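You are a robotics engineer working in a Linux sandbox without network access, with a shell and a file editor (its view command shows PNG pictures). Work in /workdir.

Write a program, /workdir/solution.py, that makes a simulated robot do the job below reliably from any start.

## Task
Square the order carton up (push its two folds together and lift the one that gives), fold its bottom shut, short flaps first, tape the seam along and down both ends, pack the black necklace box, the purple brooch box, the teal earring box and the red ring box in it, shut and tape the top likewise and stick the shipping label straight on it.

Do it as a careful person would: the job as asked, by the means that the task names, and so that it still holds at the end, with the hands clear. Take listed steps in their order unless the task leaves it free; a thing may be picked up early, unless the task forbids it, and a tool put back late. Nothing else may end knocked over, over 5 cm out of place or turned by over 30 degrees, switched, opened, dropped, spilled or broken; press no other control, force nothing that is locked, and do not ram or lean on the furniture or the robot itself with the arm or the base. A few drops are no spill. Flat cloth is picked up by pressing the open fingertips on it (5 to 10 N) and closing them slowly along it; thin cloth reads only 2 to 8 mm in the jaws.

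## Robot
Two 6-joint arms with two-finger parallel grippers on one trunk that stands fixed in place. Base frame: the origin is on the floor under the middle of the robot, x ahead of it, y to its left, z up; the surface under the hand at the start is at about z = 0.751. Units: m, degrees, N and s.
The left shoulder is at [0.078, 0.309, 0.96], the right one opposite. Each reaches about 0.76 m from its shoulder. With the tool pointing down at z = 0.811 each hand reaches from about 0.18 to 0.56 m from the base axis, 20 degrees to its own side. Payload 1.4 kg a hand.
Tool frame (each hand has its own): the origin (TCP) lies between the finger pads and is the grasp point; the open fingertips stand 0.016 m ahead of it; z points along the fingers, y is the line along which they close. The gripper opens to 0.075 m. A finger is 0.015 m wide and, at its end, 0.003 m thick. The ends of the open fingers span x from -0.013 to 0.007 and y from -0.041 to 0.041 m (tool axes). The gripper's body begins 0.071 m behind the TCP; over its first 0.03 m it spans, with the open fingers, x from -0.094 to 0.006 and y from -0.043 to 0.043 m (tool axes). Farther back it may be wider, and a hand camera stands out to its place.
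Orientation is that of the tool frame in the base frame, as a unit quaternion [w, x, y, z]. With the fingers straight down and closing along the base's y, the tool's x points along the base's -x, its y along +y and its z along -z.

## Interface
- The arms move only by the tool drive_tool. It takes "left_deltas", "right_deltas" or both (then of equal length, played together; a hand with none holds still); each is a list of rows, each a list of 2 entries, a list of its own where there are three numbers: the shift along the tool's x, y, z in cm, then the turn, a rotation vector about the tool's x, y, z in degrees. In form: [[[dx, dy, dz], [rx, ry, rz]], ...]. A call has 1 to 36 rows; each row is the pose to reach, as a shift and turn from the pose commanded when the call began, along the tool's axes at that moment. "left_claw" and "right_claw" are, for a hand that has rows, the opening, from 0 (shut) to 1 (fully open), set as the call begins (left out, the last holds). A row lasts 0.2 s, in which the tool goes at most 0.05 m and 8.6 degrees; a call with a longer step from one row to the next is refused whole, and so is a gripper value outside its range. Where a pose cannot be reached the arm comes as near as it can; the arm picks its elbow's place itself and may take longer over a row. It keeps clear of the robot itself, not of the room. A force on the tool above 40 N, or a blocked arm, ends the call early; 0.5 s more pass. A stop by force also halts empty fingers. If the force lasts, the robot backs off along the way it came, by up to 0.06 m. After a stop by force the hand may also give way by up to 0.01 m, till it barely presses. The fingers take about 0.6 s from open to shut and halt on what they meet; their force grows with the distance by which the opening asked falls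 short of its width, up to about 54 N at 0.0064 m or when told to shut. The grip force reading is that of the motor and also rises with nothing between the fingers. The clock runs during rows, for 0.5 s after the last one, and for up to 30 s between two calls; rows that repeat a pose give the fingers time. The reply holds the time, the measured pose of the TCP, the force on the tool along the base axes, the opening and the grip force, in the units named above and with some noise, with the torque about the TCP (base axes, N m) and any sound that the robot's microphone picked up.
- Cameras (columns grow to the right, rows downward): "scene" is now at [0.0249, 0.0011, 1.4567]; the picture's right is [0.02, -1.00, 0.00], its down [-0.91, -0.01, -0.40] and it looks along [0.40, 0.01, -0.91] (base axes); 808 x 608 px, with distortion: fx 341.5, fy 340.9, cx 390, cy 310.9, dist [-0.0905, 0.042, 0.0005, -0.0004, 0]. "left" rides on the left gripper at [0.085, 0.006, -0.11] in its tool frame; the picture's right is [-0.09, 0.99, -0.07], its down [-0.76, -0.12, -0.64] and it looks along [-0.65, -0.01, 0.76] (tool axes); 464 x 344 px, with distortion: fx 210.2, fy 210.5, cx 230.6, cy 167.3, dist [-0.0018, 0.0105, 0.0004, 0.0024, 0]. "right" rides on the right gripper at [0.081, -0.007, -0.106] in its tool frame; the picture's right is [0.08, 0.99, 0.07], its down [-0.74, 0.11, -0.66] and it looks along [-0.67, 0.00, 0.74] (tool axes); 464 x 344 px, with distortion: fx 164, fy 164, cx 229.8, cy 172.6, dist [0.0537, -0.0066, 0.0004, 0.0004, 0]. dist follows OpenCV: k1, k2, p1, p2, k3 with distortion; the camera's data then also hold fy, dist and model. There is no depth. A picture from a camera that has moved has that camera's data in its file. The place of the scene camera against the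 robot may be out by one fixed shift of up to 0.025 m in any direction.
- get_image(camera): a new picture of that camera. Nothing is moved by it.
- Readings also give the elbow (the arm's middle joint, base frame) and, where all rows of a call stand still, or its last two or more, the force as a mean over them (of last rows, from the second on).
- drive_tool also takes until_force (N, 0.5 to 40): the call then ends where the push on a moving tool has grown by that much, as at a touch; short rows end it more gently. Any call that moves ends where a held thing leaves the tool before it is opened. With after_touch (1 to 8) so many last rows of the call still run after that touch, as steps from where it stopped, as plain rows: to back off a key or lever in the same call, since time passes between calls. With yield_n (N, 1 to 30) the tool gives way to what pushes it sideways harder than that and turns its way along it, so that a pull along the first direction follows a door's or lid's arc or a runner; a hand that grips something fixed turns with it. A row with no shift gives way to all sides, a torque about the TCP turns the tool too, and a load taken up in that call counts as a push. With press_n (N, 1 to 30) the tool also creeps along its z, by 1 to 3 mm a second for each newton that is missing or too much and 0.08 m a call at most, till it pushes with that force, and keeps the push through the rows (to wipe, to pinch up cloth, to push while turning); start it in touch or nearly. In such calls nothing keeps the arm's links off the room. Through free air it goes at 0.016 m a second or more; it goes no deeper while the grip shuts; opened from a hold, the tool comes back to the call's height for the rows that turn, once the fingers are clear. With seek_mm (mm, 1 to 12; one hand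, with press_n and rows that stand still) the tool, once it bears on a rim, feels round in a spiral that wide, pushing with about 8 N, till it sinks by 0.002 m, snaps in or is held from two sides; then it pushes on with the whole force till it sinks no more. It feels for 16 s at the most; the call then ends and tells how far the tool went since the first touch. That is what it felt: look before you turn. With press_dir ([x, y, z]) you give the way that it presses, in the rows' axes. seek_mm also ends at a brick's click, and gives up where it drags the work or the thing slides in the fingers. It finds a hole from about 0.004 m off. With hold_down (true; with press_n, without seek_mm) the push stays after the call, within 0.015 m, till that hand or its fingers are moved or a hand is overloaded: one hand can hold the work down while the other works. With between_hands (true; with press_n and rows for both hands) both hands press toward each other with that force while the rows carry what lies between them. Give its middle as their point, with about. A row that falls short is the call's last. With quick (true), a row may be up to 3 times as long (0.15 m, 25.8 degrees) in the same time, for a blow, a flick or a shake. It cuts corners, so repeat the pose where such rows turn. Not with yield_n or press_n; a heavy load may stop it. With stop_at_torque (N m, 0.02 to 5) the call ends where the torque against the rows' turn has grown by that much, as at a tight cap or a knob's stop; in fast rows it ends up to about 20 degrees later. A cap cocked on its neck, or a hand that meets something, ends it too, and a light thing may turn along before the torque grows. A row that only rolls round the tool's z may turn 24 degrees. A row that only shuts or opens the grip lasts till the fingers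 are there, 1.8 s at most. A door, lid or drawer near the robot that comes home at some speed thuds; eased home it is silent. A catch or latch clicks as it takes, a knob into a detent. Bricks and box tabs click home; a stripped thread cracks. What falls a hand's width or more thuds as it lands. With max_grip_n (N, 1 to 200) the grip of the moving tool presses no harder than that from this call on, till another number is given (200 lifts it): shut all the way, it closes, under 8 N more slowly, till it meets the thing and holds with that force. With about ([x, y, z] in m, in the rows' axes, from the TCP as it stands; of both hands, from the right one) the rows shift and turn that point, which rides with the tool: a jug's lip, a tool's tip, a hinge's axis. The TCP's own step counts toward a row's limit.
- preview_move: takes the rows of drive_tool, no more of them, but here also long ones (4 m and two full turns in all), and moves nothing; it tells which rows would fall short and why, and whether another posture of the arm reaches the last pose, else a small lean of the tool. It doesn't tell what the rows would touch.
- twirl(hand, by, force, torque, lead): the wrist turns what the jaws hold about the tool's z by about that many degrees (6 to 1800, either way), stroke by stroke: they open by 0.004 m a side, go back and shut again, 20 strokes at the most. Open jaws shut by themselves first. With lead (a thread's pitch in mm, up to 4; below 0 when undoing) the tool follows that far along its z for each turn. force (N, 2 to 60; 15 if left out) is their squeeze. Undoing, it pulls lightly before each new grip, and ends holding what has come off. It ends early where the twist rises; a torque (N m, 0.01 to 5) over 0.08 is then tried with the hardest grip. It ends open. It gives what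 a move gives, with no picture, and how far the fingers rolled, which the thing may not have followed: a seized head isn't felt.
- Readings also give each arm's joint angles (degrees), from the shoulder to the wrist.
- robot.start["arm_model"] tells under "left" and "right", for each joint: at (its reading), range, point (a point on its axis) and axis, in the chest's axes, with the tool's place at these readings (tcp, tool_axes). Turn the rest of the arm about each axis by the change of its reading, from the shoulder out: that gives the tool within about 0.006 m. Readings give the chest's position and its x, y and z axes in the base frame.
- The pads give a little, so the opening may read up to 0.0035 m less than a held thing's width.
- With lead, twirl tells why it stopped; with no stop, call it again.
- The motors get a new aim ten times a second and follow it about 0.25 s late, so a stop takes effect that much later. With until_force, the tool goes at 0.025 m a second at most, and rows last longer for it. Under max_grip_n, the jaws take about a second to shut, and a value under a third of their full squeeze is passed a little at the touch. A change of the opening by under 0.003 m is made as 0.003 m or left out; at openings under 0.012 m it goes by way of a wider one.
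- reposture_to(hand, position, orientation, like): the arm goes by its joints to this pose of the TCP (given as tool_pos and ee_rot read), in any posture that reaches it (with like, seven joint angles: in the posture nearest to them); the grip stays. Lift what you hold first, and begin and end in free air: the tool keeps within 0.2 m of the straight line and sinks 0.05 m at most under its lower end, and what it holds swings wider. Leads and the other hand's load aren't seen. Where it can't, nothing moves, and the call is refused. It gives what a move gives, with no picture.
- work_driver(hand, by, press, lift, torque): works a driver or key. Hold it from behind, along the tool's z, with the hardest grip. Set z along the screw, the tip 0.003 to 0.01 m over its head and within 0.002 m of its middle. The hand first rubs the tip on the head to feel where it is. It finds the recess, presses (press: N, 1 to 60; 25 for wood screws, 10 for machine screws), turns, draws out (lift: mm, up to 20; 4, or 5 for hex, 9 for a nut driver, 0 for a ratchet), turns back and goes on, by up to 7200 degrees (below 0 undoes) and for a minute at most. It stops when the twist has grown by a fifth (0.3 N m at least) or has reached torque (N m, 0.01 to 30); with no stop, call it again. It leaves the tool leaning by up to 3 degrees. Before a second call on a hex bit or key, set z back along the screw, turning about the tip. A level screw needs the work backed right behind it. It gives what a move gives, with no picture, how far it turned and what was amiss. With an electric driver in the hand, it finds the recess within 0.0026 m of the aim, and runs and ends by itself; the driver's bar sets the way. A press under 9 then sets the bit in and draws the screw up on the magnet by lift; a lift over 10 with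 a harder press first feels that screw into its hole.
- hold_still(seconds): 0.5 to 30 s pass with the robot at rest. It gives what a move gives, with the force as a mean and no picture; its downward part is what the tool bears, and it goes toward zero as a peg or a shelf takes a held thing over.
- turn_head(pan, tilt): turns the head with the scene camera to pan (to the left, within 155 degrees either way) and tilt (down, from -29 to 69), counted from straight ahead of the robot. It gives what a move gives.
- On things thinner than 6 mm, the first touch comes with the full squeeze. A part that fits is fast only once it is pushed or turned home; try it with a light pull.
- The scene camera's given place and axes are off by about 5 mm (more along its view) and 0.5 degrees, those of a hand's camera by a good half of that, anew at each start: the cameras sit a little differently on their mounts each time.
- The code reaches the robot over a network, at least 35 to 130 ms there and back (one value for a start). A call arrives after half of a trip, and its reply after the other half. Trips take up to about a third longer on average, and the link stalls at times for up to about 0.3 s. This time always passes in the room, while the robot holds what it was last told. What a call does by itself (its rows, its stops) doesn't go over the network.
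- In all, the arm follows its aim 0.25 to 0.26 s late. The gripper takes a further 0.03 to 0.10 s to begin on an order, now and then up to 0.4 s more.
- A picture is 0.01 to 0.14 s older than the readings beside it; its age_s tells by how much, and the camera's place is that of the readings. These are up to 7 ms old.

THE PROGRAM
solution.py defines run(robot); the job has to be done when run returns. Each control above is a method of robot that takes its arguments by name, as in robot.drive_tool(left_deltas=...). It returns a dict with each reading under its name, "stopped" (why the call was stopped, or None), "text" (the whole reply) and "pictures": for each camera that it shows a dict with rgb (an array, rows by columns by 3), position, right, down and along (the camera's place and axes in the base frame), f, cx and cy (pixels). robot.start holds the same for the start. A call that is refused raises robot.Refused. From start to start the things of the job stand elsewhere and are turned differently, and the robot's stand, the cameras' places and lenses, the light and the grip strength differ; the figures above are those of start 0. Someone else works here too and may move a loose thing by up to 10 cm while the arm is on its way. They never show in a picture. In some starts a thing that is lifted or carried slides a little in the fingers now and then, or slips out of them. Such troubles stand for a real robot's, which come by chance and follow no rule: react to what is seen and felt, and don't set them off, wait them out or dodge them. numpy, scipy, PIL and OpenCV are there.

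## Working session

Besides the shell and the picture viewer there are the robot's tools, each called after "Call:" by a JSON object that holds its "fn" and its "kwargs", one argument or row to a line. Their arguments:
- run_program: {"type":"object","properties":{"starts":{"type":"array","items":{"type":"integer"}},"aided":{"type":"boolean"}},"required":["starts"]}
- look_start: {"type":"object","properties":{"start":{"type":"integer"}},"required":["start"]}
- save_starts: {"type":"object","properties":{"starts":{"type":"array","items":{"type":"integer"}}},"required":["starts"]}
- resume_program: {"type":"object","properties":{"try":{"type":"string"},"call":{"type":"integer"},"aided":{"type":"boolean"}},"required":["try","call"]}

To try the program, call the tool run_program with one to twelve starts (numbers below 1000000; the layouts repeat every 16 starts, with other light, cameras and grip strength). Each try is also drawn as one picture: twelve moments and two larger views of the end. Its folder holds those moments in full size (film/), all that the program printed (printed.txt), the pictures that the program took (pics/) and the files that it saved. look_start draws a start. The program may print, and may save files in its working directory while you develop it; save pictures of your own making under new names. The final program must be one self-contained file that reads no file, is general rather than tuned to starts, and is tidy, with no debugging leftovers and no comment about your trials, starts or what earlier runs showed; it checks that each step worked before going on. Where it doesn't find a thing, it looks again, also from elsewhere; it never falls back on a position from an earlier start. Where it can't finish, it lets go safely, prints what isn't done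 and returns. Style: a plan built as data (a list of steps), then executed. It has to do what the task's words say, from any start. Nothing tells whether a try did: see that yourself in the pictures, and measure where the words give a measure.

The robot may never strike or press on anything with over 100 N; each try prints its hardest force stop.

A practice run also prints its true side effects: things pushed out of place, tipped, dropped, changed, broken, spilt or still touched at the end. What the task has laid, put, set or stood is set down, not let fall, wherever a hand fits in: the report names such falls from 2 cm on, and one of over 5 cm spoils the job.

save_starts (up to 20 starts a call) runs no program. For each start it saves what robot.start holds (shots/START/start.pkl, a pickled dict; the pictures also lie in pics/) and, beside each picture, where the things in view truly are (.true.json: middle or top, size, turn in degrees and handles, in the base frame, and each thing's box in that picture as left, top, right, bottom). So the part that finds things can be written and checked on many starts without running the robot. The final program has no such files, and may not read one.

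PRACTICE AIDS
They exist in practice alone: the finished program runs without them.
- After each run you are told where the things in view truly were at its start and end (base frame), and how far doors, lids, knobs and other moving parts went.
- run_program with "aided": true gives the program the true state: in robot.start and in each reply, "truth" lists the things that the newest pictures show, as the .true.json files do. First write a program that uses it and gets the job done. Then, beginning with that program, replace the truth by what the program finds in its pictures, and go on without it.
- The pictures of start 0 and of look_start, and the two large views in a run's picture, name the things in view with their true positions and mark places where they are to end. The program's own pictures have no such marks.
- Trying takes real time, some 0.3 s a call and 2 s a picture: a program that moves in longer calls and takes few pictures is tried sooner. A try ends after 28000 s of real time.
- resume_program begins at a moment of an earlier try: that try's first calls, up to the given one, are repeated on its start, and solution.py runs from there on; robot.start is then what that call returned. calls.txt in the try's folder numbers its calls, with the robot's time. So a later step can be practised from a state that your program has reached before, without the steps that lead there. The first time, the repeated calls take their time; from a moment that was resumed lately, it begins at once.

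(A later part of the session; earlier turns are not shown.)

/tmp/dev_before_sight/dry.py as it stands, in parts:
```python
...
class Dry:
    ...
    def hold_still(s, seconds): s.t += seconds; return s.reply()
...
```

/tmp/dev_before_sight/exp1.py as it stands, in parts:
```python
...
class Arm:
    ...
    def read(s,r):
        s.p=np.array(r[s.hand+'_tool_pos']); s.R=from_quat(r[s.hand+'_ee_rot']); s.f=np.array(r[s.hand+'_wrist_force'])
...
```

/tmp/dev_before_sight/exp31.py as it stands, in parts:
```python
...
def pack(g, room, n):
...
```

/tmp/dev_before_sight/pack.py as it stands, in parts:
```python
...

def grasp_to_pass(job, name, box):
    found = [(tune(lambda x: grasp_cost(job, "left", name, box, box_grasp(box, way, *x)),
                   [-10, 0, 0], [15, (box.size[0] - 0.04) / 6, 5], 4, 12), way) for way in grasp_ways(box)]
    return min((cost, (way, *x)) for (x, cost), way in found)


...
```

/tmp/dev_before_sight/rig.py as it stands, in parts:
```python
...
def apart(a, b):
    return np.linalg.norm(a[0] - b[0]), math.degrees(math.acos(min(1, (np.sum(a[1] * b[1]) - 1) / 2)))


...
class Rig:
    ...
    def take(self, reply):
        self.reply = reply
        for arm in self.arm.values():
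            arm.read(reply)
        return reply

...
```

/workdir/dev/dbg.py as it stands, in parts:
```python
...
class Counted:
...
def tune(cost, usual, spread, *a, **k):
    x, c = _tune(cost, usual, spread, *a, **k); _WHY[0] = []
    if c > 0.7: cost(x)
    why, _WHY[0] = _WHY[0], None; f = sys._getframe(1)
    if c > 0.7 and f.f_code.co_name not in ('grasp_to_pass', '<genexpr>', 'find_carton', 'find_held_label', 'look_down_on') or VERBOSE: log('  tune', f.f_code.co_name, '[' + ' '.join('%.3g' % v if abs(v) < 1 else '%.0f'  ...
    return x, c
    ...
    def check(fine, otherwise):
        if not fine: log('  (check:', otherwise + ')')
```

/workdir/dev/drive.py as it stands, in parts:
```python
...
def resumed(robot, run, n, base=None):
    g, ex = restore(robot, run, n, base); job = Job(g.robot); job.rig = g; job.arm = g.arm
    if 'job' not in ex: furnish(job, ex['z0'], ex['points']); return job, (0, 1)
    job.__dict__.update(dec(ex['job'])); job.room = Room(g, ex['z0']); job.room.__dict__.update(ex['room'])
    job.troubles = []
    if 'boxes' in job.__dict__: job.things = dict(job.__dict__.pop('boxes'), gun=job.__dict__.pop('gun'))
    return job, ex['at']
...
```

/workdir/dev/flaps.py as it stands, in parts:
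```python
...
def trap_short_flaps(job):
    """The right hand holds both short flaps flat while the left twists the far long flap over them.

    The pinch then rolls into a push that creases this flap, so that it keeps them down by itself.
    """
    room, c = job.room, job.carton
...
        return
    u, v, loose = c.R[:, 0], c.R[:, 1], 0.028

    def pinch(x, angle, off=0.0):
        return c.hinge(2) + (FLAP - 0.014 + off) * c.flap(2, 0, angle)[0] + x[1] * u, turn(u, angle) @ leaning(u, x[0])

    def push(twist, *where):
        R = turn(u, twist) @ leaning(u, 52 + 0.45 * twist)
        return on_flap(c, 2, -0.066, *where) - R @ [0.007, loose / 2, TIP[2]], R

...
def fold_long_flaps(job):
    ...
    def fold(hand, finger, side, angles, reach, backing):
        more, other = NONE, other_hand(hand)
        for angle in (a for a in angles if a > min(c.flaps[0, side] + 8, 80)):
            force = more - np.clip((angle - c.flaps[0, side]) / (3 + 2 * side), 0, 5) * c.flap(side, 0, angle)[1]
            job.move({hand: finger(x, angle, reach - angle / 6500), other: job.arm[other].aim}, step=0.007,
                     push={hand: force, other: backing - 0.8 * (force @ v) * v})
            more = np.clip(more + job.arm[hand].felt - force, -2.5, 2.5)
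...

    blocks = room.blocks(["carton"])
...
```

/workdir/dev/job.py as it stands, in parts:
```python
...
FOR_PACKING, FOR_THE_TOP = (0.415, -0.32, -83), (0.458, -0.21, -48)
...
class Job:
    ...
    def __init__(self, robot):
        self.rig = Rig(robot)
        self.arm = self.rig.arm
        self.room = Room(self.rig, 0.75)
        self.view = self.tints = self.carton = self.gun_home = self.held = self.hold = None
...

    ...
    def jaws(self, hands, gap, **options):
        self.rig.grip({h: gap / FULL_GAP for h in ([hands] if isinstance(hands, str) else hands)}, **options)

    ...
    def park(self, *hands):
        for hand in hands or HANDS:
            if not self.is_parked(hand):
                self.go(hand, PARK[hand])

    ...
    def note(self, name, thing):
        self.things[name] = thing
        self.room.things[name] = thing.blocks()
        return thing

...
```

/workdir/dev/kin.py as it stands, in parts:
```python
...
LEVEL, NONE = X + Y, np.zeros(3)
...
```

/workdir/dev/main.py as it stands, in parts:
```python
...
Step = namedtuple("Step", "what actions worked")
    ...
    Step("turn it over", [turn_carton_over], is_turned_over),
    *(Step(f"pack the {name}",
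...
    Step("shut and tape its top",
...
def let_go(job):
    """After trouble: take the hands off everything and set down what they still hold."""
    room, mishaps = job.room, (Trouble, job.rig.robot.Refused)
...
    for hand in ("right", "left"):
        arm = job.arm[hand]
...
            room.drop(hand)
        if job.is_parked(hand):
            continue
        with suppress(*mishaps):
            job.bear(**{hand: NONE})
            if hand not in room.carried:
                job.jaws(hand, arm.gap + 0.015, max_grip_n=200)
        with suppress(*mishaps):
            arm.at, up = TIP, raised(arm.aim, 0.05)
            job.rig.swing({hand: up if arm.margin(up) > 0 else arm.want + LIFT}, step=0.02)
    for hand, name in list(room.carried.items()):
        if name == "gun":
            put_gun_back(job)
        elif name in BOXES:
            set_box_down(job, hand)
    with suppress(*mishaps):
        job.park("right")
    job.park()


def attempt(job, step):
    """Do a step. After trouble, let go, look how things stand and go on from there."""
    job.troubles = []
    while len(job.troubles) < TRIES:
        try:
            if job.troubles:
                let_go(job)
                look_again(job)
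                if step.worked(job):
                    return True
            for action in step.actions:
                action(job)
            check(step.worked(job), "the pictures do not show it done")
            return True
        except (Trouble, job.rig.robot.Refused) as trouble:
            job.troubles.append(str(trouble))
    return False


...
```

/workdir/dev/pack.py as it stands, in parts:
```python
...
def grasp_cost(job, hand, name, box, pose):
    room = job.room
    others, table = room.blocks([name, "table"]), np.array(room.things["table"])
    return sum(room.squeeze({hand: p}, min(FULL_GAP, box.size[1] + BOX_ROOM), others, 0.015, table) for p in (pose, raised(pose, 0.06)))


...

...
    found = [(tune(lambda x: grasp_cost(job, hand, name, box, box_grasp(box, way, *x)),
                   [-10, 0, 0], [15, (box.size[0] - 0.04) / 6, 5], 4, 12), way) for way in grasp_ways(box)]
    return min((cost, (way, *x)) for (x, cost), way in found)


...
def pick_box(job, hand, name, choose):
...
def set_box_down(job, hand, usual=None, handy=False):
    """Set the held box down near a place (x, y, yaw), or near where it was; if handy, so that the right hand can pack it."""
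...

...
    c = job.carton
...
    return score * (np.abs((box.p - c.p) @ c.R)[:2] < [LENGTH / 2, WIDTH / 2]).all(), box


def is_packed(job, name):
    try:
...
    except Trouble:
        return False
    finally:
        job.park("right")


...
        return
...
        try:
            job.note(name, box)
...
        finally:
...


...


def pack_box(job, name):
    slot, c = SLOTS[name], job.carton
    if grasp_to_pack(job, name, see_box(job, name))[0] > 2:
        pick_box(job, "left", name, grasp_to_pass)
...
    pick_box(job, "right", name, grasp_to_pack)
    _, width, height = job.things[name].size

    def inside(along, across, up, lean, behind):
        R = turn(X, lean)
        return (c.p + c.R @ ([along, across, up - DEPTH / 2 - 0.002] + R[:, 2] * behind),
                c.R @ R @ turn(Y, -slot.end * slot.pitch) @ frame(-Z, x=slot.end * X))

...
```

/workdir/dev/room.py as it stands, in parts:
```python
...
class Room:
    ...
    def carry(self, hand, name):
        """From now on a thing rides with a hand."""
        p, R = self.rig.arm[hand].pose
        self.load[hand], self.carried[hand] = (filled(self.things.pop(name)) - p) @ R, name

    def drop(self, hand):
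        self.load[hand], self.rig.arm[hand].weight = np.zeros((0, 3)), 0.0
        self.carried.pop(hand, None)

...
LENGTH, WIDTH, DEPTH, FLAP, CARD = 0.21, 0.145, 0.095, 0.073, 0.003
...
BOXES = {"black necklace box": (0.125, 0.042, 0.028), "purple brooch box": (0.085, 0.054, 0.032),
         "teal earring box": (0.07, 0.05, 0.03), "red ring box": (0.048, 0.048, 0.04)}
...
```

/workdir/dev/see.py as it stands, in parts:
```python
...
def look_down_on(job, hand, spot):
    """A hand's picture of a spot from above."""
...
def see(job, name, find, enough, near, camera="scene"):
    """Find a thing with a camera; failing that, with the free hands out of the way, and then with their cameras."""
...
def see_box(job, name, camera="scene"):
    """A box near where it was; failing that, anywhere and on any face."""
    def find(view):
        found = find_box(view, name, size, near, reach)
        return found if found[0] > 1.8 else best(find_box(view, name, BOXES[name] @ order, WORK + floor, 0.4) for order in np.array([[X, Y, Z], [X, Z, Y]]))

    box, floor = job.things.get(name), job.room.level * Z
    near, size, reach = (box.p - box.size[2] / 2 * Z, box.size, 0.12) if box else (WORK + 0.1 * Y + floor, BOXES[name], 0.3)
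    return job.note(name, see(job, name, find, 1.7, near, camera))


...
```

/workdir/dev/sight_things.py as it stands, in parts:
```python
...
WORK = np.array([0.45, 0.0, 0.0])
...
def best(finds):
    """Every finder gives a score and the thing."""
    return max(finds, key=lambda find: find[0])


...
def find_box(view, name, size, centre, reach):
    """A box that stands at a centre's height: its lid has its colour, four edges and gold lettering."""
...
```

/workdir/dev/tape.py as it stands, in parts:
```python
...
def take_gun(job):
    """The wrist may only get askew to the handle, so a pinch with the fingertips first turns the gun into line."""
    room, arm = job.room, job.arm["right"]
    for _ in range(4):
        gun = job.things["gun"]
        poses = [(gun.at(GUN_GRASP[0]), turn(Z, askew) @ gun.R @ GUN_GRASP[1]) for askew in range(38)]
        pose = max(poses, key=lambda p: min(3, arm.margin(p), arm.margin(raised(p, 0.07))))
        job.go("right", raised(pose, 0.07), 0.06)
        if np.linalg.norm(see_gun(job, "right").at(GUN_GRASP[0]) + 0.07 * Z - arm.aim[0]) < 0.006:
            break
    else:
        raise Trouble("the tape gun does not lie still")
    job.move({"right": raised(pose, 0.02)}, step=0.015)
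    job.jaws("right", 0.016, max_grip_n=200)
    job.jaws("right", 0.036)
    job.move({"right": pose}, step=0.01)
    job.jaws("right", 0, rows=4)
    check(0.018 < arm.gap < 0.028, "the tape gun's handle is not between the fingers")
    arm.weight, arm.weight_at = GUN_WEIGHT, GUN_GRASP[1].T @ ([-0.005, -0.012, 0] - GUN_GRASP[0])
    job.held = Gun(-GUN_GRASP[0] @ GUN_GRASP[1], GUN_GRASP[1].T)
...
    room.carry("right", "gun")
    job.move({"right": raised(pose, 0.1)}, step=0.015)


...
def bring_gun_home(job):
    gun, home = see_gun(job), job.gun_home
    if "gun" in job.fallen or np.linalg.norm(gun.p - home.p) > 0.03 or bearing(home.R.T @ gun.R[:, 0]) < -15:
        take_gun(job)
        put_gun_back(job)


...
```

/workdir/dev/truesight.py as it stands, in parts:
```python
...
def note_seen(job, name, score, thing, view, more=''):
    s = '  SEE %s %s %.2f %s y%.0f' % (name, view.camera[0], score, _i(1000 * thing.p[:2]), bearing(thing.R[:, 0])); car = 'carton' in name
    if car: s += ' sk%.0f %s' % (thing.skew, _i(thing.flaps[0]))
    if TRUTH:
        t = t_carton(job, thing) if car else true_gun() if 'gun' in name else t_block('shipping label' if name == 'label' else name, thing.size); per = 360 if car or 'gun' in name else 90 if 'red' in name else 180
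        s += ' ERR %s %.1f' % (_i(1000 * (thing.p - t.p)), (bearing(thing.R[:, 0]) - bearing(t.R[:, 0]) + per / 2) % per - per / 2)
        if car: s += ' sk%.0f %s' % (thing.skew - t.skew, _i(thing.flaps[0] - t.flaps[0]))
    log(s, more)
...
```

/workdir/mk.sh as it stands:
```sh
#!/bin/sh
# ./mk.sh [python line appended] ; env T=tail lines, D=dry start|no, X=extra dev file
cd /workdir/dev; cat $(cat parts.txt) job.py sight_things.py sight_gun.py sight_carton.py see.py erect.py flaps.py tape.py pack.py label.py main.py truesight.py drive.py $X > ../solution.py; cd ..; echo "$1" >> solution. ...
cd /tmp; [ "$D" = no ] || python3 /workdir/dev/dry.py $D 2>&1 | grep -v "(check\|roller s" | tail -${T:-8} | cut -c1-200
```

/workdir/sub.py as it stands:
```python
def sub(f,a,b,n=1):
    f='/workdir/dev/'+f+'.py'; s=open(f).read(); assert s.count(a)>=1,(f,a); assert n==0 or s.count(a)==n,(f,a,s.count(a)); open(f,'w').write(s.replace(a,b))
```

```bash
cd /workdir && cat > /tmp/e.py <<'EOF'
from sub import sub
sub('job', '''self.things, self.troubles, self.strip_unfinished = {}, [], False''', '''self.things, self.troubles, self.fallen, self.strip_unfinished = {}, [], set(), False''')
sub('see', '''find_box(view, name, size, near * LEVEL + floor, reach)''', '''find_box(view, name, size, near, reach)''')
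sub('see', '''(box.p, box.size, 0.12) if box else (WORK + 0.1 * Y, BOXES[name], 0.3)''', '''(box.p - box.size[2] / 2 * Z, box.size, 0.12) if box else (WORK + 0.1 * Y + floor, BOXES[name], 0.3)''')
sub('pack', '''def grasp_to_pass(job, name, box):
    found = [(tune(lambda x: grasp_cost(job, "left", name''', '''def grasp_to_pass(job, name, box, hand="left"):
    found = [(tune(lambda x: grasp_cost(job, hand, name''')
s = open('/workdir/dev/pack.py').read()
i, j = s.index('def is_packed'), s.index('def pack_box')
s = s[:i] + '''def find_in_carton(job, name, view, up=0.0):
    c = job.carton
    score, box = find_box(view, name, job.things[name].size, c.p * LEVEL + (job.room.level + 2 * CARD + up) * Z, LENGTH / 2)
    return score * (np.abs((box.p - c.p) @ c.R)[:2] < [LENGTH / 2, WIDTH / 2]).all(), box


def is_packed(job, name):
    try:
        return name not in job.fallen and bool(see(job, name, partial(find_in_carton, job, name), 1.3, job.carton.p, "right"))
    except Trouble:
        return False
    finally:
        job.park("right")


def take_out_fallen_box(job, name):
    """A box that has slipped from the fingers into the carton is taken out again, to be packed properly."""
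    if name not in job.fallen:
        return
    job.fallen.remove(name)
    view = look_down_on(job, "right", job.carton.p)
    score, box = best(find_in_carton(job, name, view, up) for up in (0, 0.03))
    note_seen(job, name, score, box, view, grasp_to_pass(job, name, box, "right"))
    if score > 1.3:
        check(grasp_to_pass(job, name, box, "right")[0] < 9, f"the fingers do not fit round the {name}")
        try:
            job.note(name, box)
            pick_box(job, "right", name, partial(grasp_to_pass, hand="right"))
        finally:
            job.room.things.pop(name, None)
        set_box_down(job, "right", beside_carton(job), handy=True)


def beside_carton(job):
    return [0.39, job.carton.p[1] + 0.23, 130]


''' + s[j:]
s = s.replace('''set_box_down(job, "left", [0.39, c.p[1] + 0.23, 130], handy=True)''', '''set_box_down(job, "left", beside_carton(job), handy=True)''')
open('/workdir/dev/pack.py', 'w').write(s)
sub('main', '''    *(Step(f"pack the {name}", [partial(place_carton, usual=FOR_PACKING), partial(pack_box, name=name)], partial(is_packed, name=name))
      for name in BOXES),''', '''    *(Step(f"pack the {name}",
           [partial(place_carton, usual=FOR_PACKING), partial(take_out_fallen_box, name=name), partial(pack_box, name=name)],
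           partial(is_packed, name=name)) for name in BOXES),''')
sub('main', '''    for hand in ("right", "left"):
        arm = job.arm[hand]
        if arm.gap < 0.008 and room.carried.get(hand) != "label":
            room.drop(hand)
''', '''    job.rig.take(job.rig.robot.hold_still(seconds=0.5))
    for hand in ("right", "left"):
        arm = job.arm[hand]
        if arm.gap < 0.008 and room.carried.get(hand, "label") != "label":
            job.fallen.add(room.carried[hand])
            room.drop(hand)
''')
sub('tape', '''    room.carry("right", "gun")
''', '''    job.fallen.discard("gun")
    room.carry("right", "gun")
''')
sub('tape', '''    if np.linalg.norm(gun.p - home.p) > 0.03 or''', '''    if "gun" in job.fallen or np.linalg.norm(gun.p - home.p) > 0.03 or''')
sub('flaps', '''    if c.flaps[0, 2] > 20:
        return
    u, v, loose''', '''    if c.flaps[0, 2] > 40 or c.flaps[0, 0] > 20:
        return
    u, v, loose''')
sub('flaps', '''            more = np.clip(more + job.arm[hand].felt - force, -2.5, 2.5)
''', '''            more = np.clip(more + job.arm[hand].felt - force, -2.5, 2.5)
        check(apart(job.arm[hand].pose, job.arm[hand].aim)[0] < 0.018, "a long flap has jammed")
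''')
sub('drive', '''    if 'boxes' in job.__dict__''', '''    job.troubles = []
    if 'boxes' in job.__dict__''')
EOF
PYTHONPATH=. python3 /tmp/e.py; grep -n "hold_still" dev/dry.py | head -2; ./mk.sh "RESUME=((73,49),302); UNTIL=(8,0); BYE=1"
```

```text
28:    def hold_still(s, seconds): s.t += seconds; return s.reply()
>> 7 1 take_out_fallen_box
>> 7 2 pack_box
>> 7 - is_packed
dry ok: 21 calls, 40 s
```

Call:
{"fn": "resume_program", "kwargs": {
  "try": "073_start49",
  "call": 302,
  "aided": true
}}

```text
start 49: the program ran to its end; ended at 652 s after 68 calls; force stops 0; side effects: none; picture: runs/075_start49/film.png
truly, at the start (base frame, m): order carton middle [0.395, -0.194, 0.748], turned -89.0 degrees; black necklace box middle [0.345, 0.16, 0.76], turned -179.0 degrees; order carton inside top [0.353, -0.194, 0.822], turned -89.0 degrees; purple brooch box middle [0.308, 0.044, 0.762], turned -125.0 degrees; teal earring box middle [0.43, 0.061, 0.761], turned -117.0 degrees; red ring box middle [0.457, 0.141, 0.766], turned -132.0 degrees; shipping label middle [0.533, 0.03, 0.822], turned -90.0 degrees; order carton left bottom flap middle [0.314, -0.162, 0.754], turned to 0.0 degrees (shut 90.0, open 0.0); order carton front bottom flap middle [0.311, -0.195, 0.748], turned to 0.0 degrees (shut 90.0, open 0.0); order carton left wall middle [0.395, -0.161, 0.754], turned to 2.0 degrees (shut 90.0, open 0.0); order carton back bottom flap middle [0.313, -0.34, 0.756], turned to 0.0 degrees (shut 90.0, open 0.0); order carton back wall middle [0.397, -0.339, 0.756], turned to 178.0 degrees (shut 90.0, open 0.0); order carton left top flap middle [0.475, -0.16, 0.754], turned to 0.0 degrees (shut 90.0, open 0.0); order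 carton front top flap middle [0.479, -0.193, 0.748], turned to 0.0 degrees (shut 90.0, open 0.0); order carton back top flap middle [0.481, -0.337, 0.756], turned to 0.0 degrees (shut 90.0, open 0.0); flower brooch middle [0.569, 0.436, 0.751], turned 174.0 degrees
truly, at the end (base frame, m): order carton middle [0.343, -0.313, 0.795], turned 101.0 degrees; red ring box middle [0.41, -0.36, 0.773], turned -168.0 degrees; shipping label middle [0.533, 0.03, 0.822], turned -90.0 degrees
truly, parts that move: order carton left bottom flap turns from 90 (shut) to 0 (open) degrees: 0 at the start, 0 to 163.6 on the way, 89.9 at the end; order carton front bottom flap turns from 90 (shut) to 0 (open) degrees: 0 at the start, -5.9 to 90.4 on the way, 90.2 at the end; order carton left wall turns from 90 (shut) to 0 (open) degrees: 2 at the start, 2 to 135 on the way, 87.3 at the end; order carton back bottom flap turns from 90 (shut) to 0 (open) degrees: 0 at the start, -11 to 90.3 on the way, 90.2 at the end; order carton back wall turns from 90 (shut) to 0 (open) degrees: 178 at the start, 45 to 178 on the way, 92.7 at the end; order carton left top flap turns from 90 (shut) to 0 (open) degrees: 0 at the start, -0.1 to 1.3 on the way, -0.1 at the end; order carton front top flap turns from 90 (shut) to 0 (open) degrees: 0 at the start, -1.4 to 2.2 on the way, 0.1 at the end; order carton back top flap turns from 90 (shut) to 0 (open) degrees: 0 at the start, -1.6 to 7.9 on the way, -1.4 at the end
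TROUBLE 7 pack_box the red ring box is not between the fingers #323
NO 7 is_packed
```

```bash
cd /workdir && ./lq 75/49 "7 - look_again" 60 170
```

```text
>> 7 - look_again
 SEE carton s 0.59 [423 -284] y-74 sk93 [0 1 -1 1] ERR [2 -1 0] 0.2 sk0 [0 1 0 0]
 SEE tape gun s 0.56 [480 -485] y20 ERR [-2 0 1] 0.0
 SEE tape gun s 0.57 [481 -484] y20 ERR [-2 1 1] 0.0
#333 r[457 -429 959] e[0 -1 1] f[0 0 1] g14.9
#334 r[458 -428 958] e[1 -1 1] f[0 0 1] g14.9
#336 r[265 -504 1016] e[0 0 0] f[0 0 0] g14.9
 SEE tape gun r 0.99 [483 -485] y20 ERR [1 -1 1] -0.0
>> 7 - is_packed
 NO
>> 7 0 place_carton
 SEE carton s 0.59 [423 -284] y-74 sk93 [0 1 -2 1] ERR [2 -1 0] 0.2 sk0 [0 1 0 0]
 by right 0 1 [25. 0. 1.1] 0.0
#338 r[353 -307 944] e[0 2 1] f[1 -1 -2] g40.0
 SEE carton s 0.62 [423 -284] y-74 sk93 [0 1 -2 0] ERR [2 -1 0] 0.3 sk0 [1 1 0 -1] here 0.61 gulf 0
#340 r[352 -307 902] e[-1 2 1] f[1 -1 -2] g40.0
#341 r[352 -307 901] e[-1 2 -1] f[0 -1 -1] g2.2
#342 r[342 -311 901] e[-2 2 -1] f[1 -1 -2] g2.2 C[0.343,-0.313,0.795] y101 ktf=-1.4
#343 r[342 -311 901] e[-2 2 -1] f[1 -1 -2] g25.1
#344 r[344 -313 942] e[0 0 -1] f[-1 0 2] g25.1
#345 r[265 -503 1014] e[0 0 -1] f[-1 0 2] g25.1
 SEE carton s 0.61 [413 -295] y-78 sk93 [0 1 -2 1] ERR [2 -1 0] 0.1 sk0 [0 1 0 0]
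>> 7 1 take_out_fallen_box
#347 r[385 -339 1003] e[0 -2 -1] f[0 1 -2] g25.1
#348 r[385 -338 1002] e[0 -1 -1] f[0 1 -1] g25.1
#350 r[266 -504 1017] e[1 0 1] f[0 0 0] g25.1
 SEE red ring box r 1.24 [427 -263] y102 ERR [36 -234 37] 11.7 (np.float64(3.677752205693857), (0, np.float64(-3.816796344100857), np.float64(-0.0011129149704325113), np.
>> 7 2 pack_box
 SEE red ring box s 2.06 [392 -31] y-0 ERR [0 -1 1] -0.5
#352 r[391 -27 846] e[-1 1 0] f[0 0 -1] g69.8 rbf=90
 SEE red ring box r 1.67 [391 -29] y1 ERR [-1 0 1] 1.5
#354 r[266 -502 1015] e[1 1 -1] f[0 0 1] g69.8
 SEE red ring box s 2.11 [392 -31] y178 ERR [1 -1 1] -1.7
#356 r[393 -29 846] e[1 -1 0] f[0 0 1] g69.8
 SEE red ring box r 1.78 [391 -32] y-0 ERR [0 -2 1] -0.3
#358 r[390 -29 786] e[-1 0 0] f[0 0 0] g69.8
#359 r[389 -30 783] e[-2 -1 -3] f[0 0 0] g47.1
#360 r[390 -29 837] e[-1 0 1] f[0 0 0] g47.1
#361 r[420 -352 978] e[-2 1 2] f[1 -1 -2] g47.1
 SEE carton s 0.60 [413 -295] y-79 sk93 [1 1 -2 1] ERR [2 -1 0] 0.1 sk0 [0 1 0 0] here 0.61 gulf 0
#363 r[414 -359 801] e[-1 1 -1] f[0 0 0] g47.1
#364 r[413 -359 800] e[-2 1 -1] f[0 0 0] g58.9
#365 r[416 -360 827] e[0 1 0] f[0 0 0] g58.9
#366 r[421 -353 974] e[-1 0 -1] f[0 0 1] g58.9
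>> 7 - is_packed
 SEE red ring box r 1.93 [409 -360] y12 ERR [3 -1 0] -0.2
```

```bash
cd /workdir && cat > /tmp/e.py <<'EOF'
s = open('/workdir/dev/pack.py').read()
i, j = s.index('def find_in_carton'), s.index('def beside_carton')
s = s[:i] + '''def is_inside(carton, box):
    return (np.abs((box.p - carton.p) @ carton.R)[:2] < [LENGTH / 2, WIDTH / 2]).all()


def find_in_carton(job, name, view, up=0.0):
    score, box = find_box(view, name, job.things[name].size, job.carton.p * LEVEL + (job.room.level + 2 * CARD + up) * Z, LENGTH / 2)
    return score * is_inside(job.carton, box), box


def is_packed(job, name):
    if name in job.room.things or name in job.fallen:
        return False
    try:
        return bool(see(job, name, partial(find_in_carton, job, name), 1.3, job.carton.p, "right"))
    except Trouble:
        return False
    finally:
        job.park("right")


def take_out_fallen_box(job, name):
    """A box that has slipped from the fingers into the carton is taken out again, to be packed properly."""
    if name not in job.fallen:
        return
    job.fallen.remove(name)
    with suppress(Trouble):
        if not is_inside(job.carton, see_box(job, name)):
            return
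    try:
        view = look_down_on(job, "right", job.carton.p)
        score, box = best(find_in_carton(job, name, view, up) for up in (0, 0.03))
        note_seen(job, name, score, box, view, np.hstack(grasp_to_pass(job, name, box, "right")))
        check(score > 1.3 and grasp_to_pass(job, name, box, "right")[0] < 9, f"the {name} cannot be taken up again")
        job.note(name, box)
        pick_box(job, "right", name, partial(grasp_to_pass, hand="right"))
    finally:
        job.room.things.pop(name, None)
    set_box_down(job, "right", beside_carton(job), handy=True)


''' + s[j:]
open('/workdir/dev/pack.py', 'w').write(s)
EOF
python3 /tmp/e.py; D=no ./mk.sh "RESUME=((73,49),328); AT=(7,0); FORCE={(7,0): lambda job: (job.fallen.add('red ring box'), job.room.things.pop('red ring box'))}; UNTIL=(8,0); BYE=1; TRIES=2"
```

```text
(no output)
```

Call:
{"fn": "resume_program", "kwargs": {
  "try": "073_start49",
  "call": 328,
  "aided": true
}}

```text
start 49: the program ran to its end; ended at 703 s after 84 calls; force stops 0; side effects: order ring is still touched; picture: runs/076_start49/film.png
truly, at the start (base frame, m): order carton middle [0.395, -0.194, 0.748], turned -89.0 degrees; black necklace box middle [0.345, 0.16, 0.76], turned -179.0 degrees; order carton inside top [0.353, -0.194, 0.822], turned -89.0 degrees; purple brooch box middle [0.308, 0.044, 0.762], turned -125.0 degrees; teal earring box middle [0.43, 0.061, 0.761], turned -117.0 degrees; red ring box middle [0.457, 0.141, 0.766], turned -132.0 degrees; shipping label middle [0.533, 0.03, 0.822], turned -90.0 degrees; order carton left bottom flap middle [0.314, -0.162, 0.754], turned to 0.0 degrees (shut 90.0, open 0.0); order carton front bottom flap middle [0.311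, -0.195, 0.748], turned to 0.0 degrees (shut 90.0, open 0.0); order carton left wall middle [0.395, -0.161, 0.754], turned to 2.0 degrees (shut 90.0, open 0.0); order carton back bottom flap middle [0.313, -0.34, 0.756], turned to 0.0 degrees (shut 90.0, open 0.0); order carton back wall middle [0.397, -0.339, 0.756], turned to 178.0 degrees (shut 90.0, open 0.0); order carton left top flap middle [0.475, -0.16, 0.754], turned to 0.0 degrees (shut 90.0, open 0.0); order carton front top flap middle [0.479, -0.193, 0.748], turned to 0.0 degrees (shut 90.0, open 0.0); order carton back top flap middle [0.481, -0.337, 0.756], turned to 0.0 degrees (shut 90.0, open 0.0); flower brooch middle [0.569, 0.436, 0.751], turned 174.0 degrees
truly, at the end (base frame, m): order carton middle [0.354, -0.308, 0.795], turned 106.0 degrees; black necklace box middle [0.375, -0.263, 0.767], turned -171.0 degrees; order carton inside top [0.425, -0.287, 0.753], turned 106.0 degrees; purple brooch box middle [0.435, -0.232, 0.769], turned -165.0 degrees; teal earring box middle [0.476, -0.323, 0.768], turned -167.0 degrees; red ring box middle [0.006, -0.549, 1.599], turned 170.0 degrees
truly, parts that move: order carton left bottom flap turns from 90 (shut) to 0 (open) degrees: 0 at the start, 0 to 89.9 on the way, 89.8 at the end; order carton front bottom flap turns from 90 (shut) to 0 (open) degrees: 0 at the start, 0 to 90.2 on the way, 90.2 at the end; order carton left wall turns from 90 (shut) to 0 (open) degrees: 2 at the start, 2 to 87.3 on the way, 87.3 at the end; order carton back bottom flap turns from 90 (shut) to 0 (open) degrees: 0 at the start, 0 to 90.2 on the way, 90.2 at the end; order carton back wall turns from 90 (shut) to 0 (open) degrees: 178 at the start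, 92.7 to 178 on the way, 92.7 at the end; order carton left top flap turns from 90 (shut) to 0 (open) degrees: 0 at the start, -0.1 to 0 on the way, -0.1 at the end; order carton front top flap turns from 90 (shut) to 0 (open) degrees: 0 at the start, -0.3 to 66.3 on the way, 33 at the end; order carton back top flap turns from 90 (shut) to 0 (open) degrees: 0 at the start, -1.5 to 0 on the way, -1.4 at the end
TROUBLE 7 take_out_fallen_box the red ring box cannot be taken up again #343
NO 7 is_packed
TROUBLE 7 place_carton the carton does not stay where it is put #408
GIVEN UP 7
```

```bash
cd /workdir && ./lq 76/49 "7 1" 34 170
```

```text
>> 7 1 take_out_fallen_box
 SEE red ring box s 0.89 [639 306] y168 ERR [374 811 -226] 32.5
 SEE red ring box s 0.88 [634 310] y156 ERR [369 816 -230] 21.4
#332 l[449 156 957] e[-1 1 -1] f[0 0 0] g66.0
#333 l[449 156 958] e[0 0 0] f[0 0 0] g66.0
#335 l[319 416 1017] e[-1 0 1] f[0 0 -1] g66.0
 SEE red ring box l 0.50 [336 -382] y54 ERR [70 124 -226] 9.0
#336 r[444 56 938] e[-2 0 -2] f[0 0 1] g46.2 kbf=90 kw=93 rw=87
#337 r[444 57 938] e[-2 1 -2] f[0 -1 2] g46.2
#339 r[265 -503 1014] e[0 0 -1] f[0 0 1] g46.2
 SEE red ring box r 1.00 [486 -17] y87 ERR [223 488 -226] 41.7
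#340 r[410 -298 988] e[0 1 -1] f[0 0 1] g46.2
#341 r[411 -297 988] e[0 2 -1] f[0 -1 2] g46.2
#343 r[264 -503 1014] e[-1 1 -1] f[0 0 1] g46.2
 SEE red ring box r 1.09 [469 -375] y70 ERR [206 129 -193] 24.9 [ 8.323 180. -7.936 -0. 3.248]
TROUBLE take_out_fallen_box the red ring box cannot be taken up again [2467, 147] check(score > 1.3 and grasp_to_pass(job, name, box, "right")[0] < 9, f"the {name} cannot
>> 7 - let_go
>> 7 - look_again
 SEE carton s 0.59 [423 -284] y-74 sk93 [0 1 -2 1] ERR [2 -1 0] 0.2 sk0 [0 1 0 0]
 SEE tape gun s 0.56 [480 -483] y21 ERR [-2 1 1] 1.0
 SEE tape gun s 0.56 [480 -483] y20 ERR [-2 1 1] -0.0
#349 r[473 -437 951] e[-2 0 -2] f[0 0 2] g46.2
#350 r[473 -436 952] e[-1 1 -1] f[0 0 1] g46.2
#352 r[264 -503 1014] e[-1 1 -1] f[0 0 1] g45.9
```

```bash
cd /workdir && cat > dev/dropper.py <<'EOF'

_check_held, _dropped = check_held, set()
def check_held(job, hand, name):
    if sys._getframe(1).f_code.co_name == 'pack_box' and name not in _dropped:
        _dropped.add(name); job.jaws(hand, 0.075); job.jaws(hand, 0)
    _check_held(job, hand, name)
EOF
X=dropper.py D=no ./mk.sh "RESUME=((73,49),235); UNTIL=(8,0); BYE=1"
```

```text
(no output)
```

Call:
{"fn": "resume_program", "kwargs": {
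  "try": "073_start49",
  "call": 235,
  "aided": true
}}

```text
start 49: the program ran to its end; ended at 515 s after 73 calls; force stops 0; side effects: order necklace was dropped, not set down; picture: runs/077_start49/film.png
truly, at the start (base frame, m): order carton middle [0.395, -0.194, 0.748], turned -89.0 degrees; black necklace box middle [0.345, 0.16, 0.76], turned -179.0 degrees; order carton inside top [0.353, -0.194, 0.822], turned -89.0 degrees; purple brooch box middle [0.308, 0.044, 0.762], turned -125.0 degrees; teal earring box middle [0.43, 0.061, 0.761], turned -117.0 degrees; red ring box middle [0.457, 0.141, 0.766], turned -132.0 degrees; shipping label middle [0.533, 0.03, 0.822], turned -90.0 degrees; order carton left bottom flap middle [0.314, -0.162, 0.754], turned to 0.0 degrees (shut 90.0, open 0.0); order carton front bottom flap middle [0.311, -0.195, 0.748], turned to 0.0 degrees (shut 90.0, open 0.0); order carton left wall middle [0.395, -0.161, 0.754], turned to 2.0 degrees (shut 90.0, open 0.0); order carton back bottom flap middle [0.313, -0.34, 0.756], turned to 0.0 degrees (shut 90.0, open 0.0); order carton back wall middle [0.397, -0.339, 0.756], turned to 178.0 degrees (shut 90.0, open 0.0); order carton left top flap middle [0.475, -0.16, 0.754], turned to 0.0 degrees (shut 90.0, open 0.0); order carton front top flap middle [0.479, -0.193, 0.748], turned to 0.0 degrees (shut 90.0, open 0.0); order carton back top flap middle [0.481, -0.337, 0.756], turned to 0.0 degrees (shut 90.0, open 0.0); flower brooch middle [0.569, 0.436, 0.751], turned 174.0 degrees
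truly, at the end (base frame, m): black necklace box middle [0.414, -0.258, 0.767], turned -167.0 degrees; purple brooch box middle [0.308, 0.044, 0.762], turned -125.0 degrees; teal earring box middle [0.43, 0.061, 0.761], turned -117.0 degrees; red ring box middle [0.457, 0.141, 0.766], turned -132.0 degrees; shipping label middle [0.533, 0.03, 0.822], turned -90.0 degrees
truly, parts that move: order carton left bottom flap turns from 90 (shut) to 0 (open) degrees: 0 at the start, 0 to 163.6 on the way, 89.9 at the end; order carton front bottom flap turns from 90 (shut) to 0 (open) degrees: 0 at the start, -5.9 to 90.4 on the way, 90.2 at the end; order carton left wall turns from 90 (shut) to 0 (open) degrees: 2 at the start, 2 to 135 on the way, 87.3 at the end; order carton back bottom flap turns from 90 (shut) to 0 (open) degrees: 0 at the start, -11 to 90.3 on the way, 90.3 at the end; order carton back wall turns from 90 (shut) to 0 (open) degrees: 178 at the start, 45 to 178 on the way, 92.7 at the end; order carton left top flap turns from 90 (shut) to 0 (open) degrees: 0 at the start, -0.1 to 1.3 on the way, -0 at the end; order carton front top flap turns from 90 (shut) to 0 (open) degrees: 0 at the start, -1.4 to 2.2 on the way, -0.3 at the end; order carton back top flap turns from 90 (shut) to 0 (open) degrees: 0 at the start, -1.4 to 7.9 on the way, 0.1 at the end
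TROUBLE 4 pack_box the black necklace box is not between the fingers #255
NO 4 is_packed
TROUBLE 4 pack_box the left arm is too short for a move #271
NO 4 is_packed
TROUBLE 4 pack_box the left arm is too short for a move #282
NO 4 is_packed
TROUBLE 4 pack_box the left arm is too short for a move #293
NO 4 is_packed
TROUBLE 4 pack_box the left arm is too short for a move #304
GIVEN UP 4
```

```bash
cd /workdir && ./lq 77/49 "4 1" 900 190 | awk '/^>>/{p=($4=="take_out_fallen_box")} p||/TROUBLE/' | grep -v "^>> . 1 take_out_fallen_box$" | head -60
```

```text
TROUBLE pack_box the black necklace box is not between the fingers [2500, 2808] check_held(job, "right", name)
 SEE black necklace box s 2.09 [630 32] y90 ERR [220 290 -6] -12.9
TROUBLE pack_box the left arm is too short for a move [2482, 2386] pick_box(job, "left", name, grasp_to_pass)
TROUBLE pack_box the left arm is too short for a move [2482, 2386] pick_box(job, "left", name, grasp_to_pass)
TROUBLE pack_box the left arm is too short for a move [2482, 2386] pick_box(job, "left", name, grasp_to_pass)
TROUBLE pack_box the left arm is too short for a move [2482, 2386] pick_box(job, "left", name, grasp_to_pass)
```

```bash
cd /workdir && ls && wc -l dev/*.py && cat mk.sh && cat dev/main.py
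```

```text
dev
dryall.sh
lg
lq
mk.sh
pics
runs
sh.py
shots
solution.py
start0
sub.py
tc.sh
v
    48 dev/ba.py
    35 dev/ba2.py
   128 dev/calib.py
   185 dev/cam.py
   175 dev/dbg.py
    80 dev/drive.py
     6 dev/dropper.py
    32 dev/dry.py
   313 dev/erect.py
    54 dev/exp1.py
    24 dev/exp10.py
    44 dev/exp11.py
    24 dev/exp12.py
    16 dev/exp13.py
    53 dev/exp14.py
    39 dev/exp15.py
    38 dev/exp16.py
    49 dev/exp17.py
    49 dev/exp18.py
    61 dev/exp19.py
    32 dev/exp2.py
    19 dev/exp20.py
    37 dev/exp21.py
    25 dev/exp22.py
    25 dev/exp23.py
    23 dev/exp24.py
     9 dev/exp25.py
    29 dev/exp26.py
    19 dev/exp27.py
    38 dev/exp28.py
    19 dev/exp29.py
    27 dev/exp3.py
    43 dev/exp30.py
    84 dev/exp31.py
    92 dev/exp32.py
    82 dev/exp33.py
    52 dev/exp34.py
    46 dev/exp35.py
    48 dev/exp36.py
    10 dev/exp37.py
    13 dev/exp38.py
    25 dev/exp39.py
    36 dev/exp4.py
    22 dev/exp40.py
    27 dev/exp41.py
     6 dev/exp42.py
    35 dev/exp5.py
    34 dev/exp6.py
    35 dev/exp7.py
    26 dev/exp8.py
    17 dev/exp9.py
   200 dev/flaps.py
   107 dev/job.py
   138 dev/kin.py
    84 dev/label.py
    58 dev/lib.py
    88 dev/main.py
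    21 dev/mkds.py
    17 dev/mont.py
   182 dev/pack.py
    50 dev/prim.py
    48 dev/ref.py
   270 dev/rig.py
   338 dev/room.py
   167 dev/see.py
    48 dev/sight_carton.py
    54 dev/sight_gun.py
    59 dev/sight_things.py
    30 dev/sol.py
     7 dev/stepwise.py
   155 dev/tape.py
    20 dev/tbox.py
    28 dev/tcal.py
    20 dev/tcar.py
     8 dev/tcar2.py
    17 dev/tgun.py
    31 dev/truesight.py
  4733 total
#!/bin/sh
# ./mk.sh [python line appended] ; env T=tail lines, D=dry start|no, X=extra dev file
cd /workdir/dev; cat $(cat parts.txt) job.py sight_things.py sight_gun.py sight_carton.py see.py erect.py flaps.py tape.py pack.py label.py main.py truesight.py drive.py $X > ../solution.py; cd ..; echo "$1" >> solution.py
cd /tmp; [ "$D" = no ] || python3 /workdir/dev/dry.py $D 2>&1 | grep -v "(check\|roller s" | tail -${T:-8} | cut -c1-200


# ---------------------------------------------------------------- the plan


def place_carton(job, usual):
    """Bring the standing carton to its usual place, or as far round the right shoulder from there as it takes to be free."""
    shoulder, c = job.arm["right"].kin.base * LEVEL, see_carton(job)
    places = {swing: shoulder + turn(Z, swing) @ (usual - shoulder) + swing * Z for swing in range(-12, 25, 2)}
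    shift_carton(job, places[min(places, key=lambda swing: job.crowding(c.moved(*places[swing]), want=0.04) + abs(swing) / 40)])


# Each step is a list of actions, which pass over what is done already, and the test that it has worked.
Step = namedtuple("Step", "what actions worked")
TAPING = [fold_long_flaps, take_gun, tape_seam, put_gun_back]
PLAN = [
    Step("find the things", [look_around], knows_all_things),
    Step("square the carton up", [make_room, place_flat_carton, open_carton, stand_carton_up, square_carton], is_square),
    Step("shut and tape its bottom",
         [partial(fold_short_flaps, usual=TUCKING), partial(place_carton, usual=FOR_THE_BOTTOM), *TAPING], is_taped),
    Step("turn it over", [turn_carton_over], is_turned_over),
    *(Step(f"pack the {name}",
           [partial(place_carton, usual=FOR_PACKING), partial(take_out_fallen_box, name=name), partial(pack_box, name=name)],
           partial(is_packed, name=name)) for name in BOXES),
    Step("shut and tape its top",
         [partial(place_carton, usual=FOR_THE_TOP), partial(fold_short_flaps, usual=BENDING), trap_short_flaps, *TAPING], is_taped),
    Step("stick the shipping label on it", [take_label, stick_label], is_labelled),
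    Step("leave the tape gun as it lay", [bring_gun_home, straighten_gun], is_gun_home),
]
TRIES = 5


def let_go(job):
    """After trouble: take the hands off everything and set down what they still hold."""
    room, mishaps = job.room, (Trouble, job.rig.robot.Refused)
    job.rig.take(job.rig.robot.hold_still(seconds=0.5))
    for hand in ("right", "left"):
        arm = job.arm[hand]
        if arm.gap < 0.008 and room.carried.get(hand, "label") != "label":
            job.fallen.add(room.carried[hand])
            room.drop(hand)
        if job.is_parked(hand):
            continue
        with suppress(*mishaps):
            job.bear(**{hand: NONE})
            if hand not in room.carried:
                job.jaws(hand, arm.gap + 0.015, max_grip_n=200)
        with suppress(*mishaps):
            arm.at, up = TIP, raised(arm.aim, 0.05)
            job.rig.swing({hand: up if arm.margin(up) > 0 else arm.want + LIFT}, step=0.02)
    for hand, name in list(room.carried.items()):
        if name == "gun":
            put_gun_back(job)
        elif name in BOXES:
            set_box_down(job, hand)
    with suppress(*mishaps):
        job.park("right")
    job.park()


def attempt(job, step):
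    """Do a step. After trouble, let go, look how things stand and go on from there."""
    job.troubles = []
    while len(job.troubles) < TRIES:
        try:
            if job.troubles:
                let_go(job)
                look_again(job)
                if step.worked(job):
                    return True
            for action in step.actions:
                action(job)
            check(step.worked(job), "the pictures do not show it done")
            return True
        except (Trouble, job.rig.robot.Refused) as trouble:
            job.troubles.append(str(trouble))
    return False


def run(robot):
    job = Job(robot)
    for k, step in enumerate(PLAN):
        if not attempt(job, step):
            with suppress(Trouble, robot.Refused):
                let_go(job)
            print(f"Given up, because {job.troubles[-1]}. Not done: {'; '.join(later.what for later in PLAN[k:])}.")
            return
    print("The order is packed, taped and labelled.")
```

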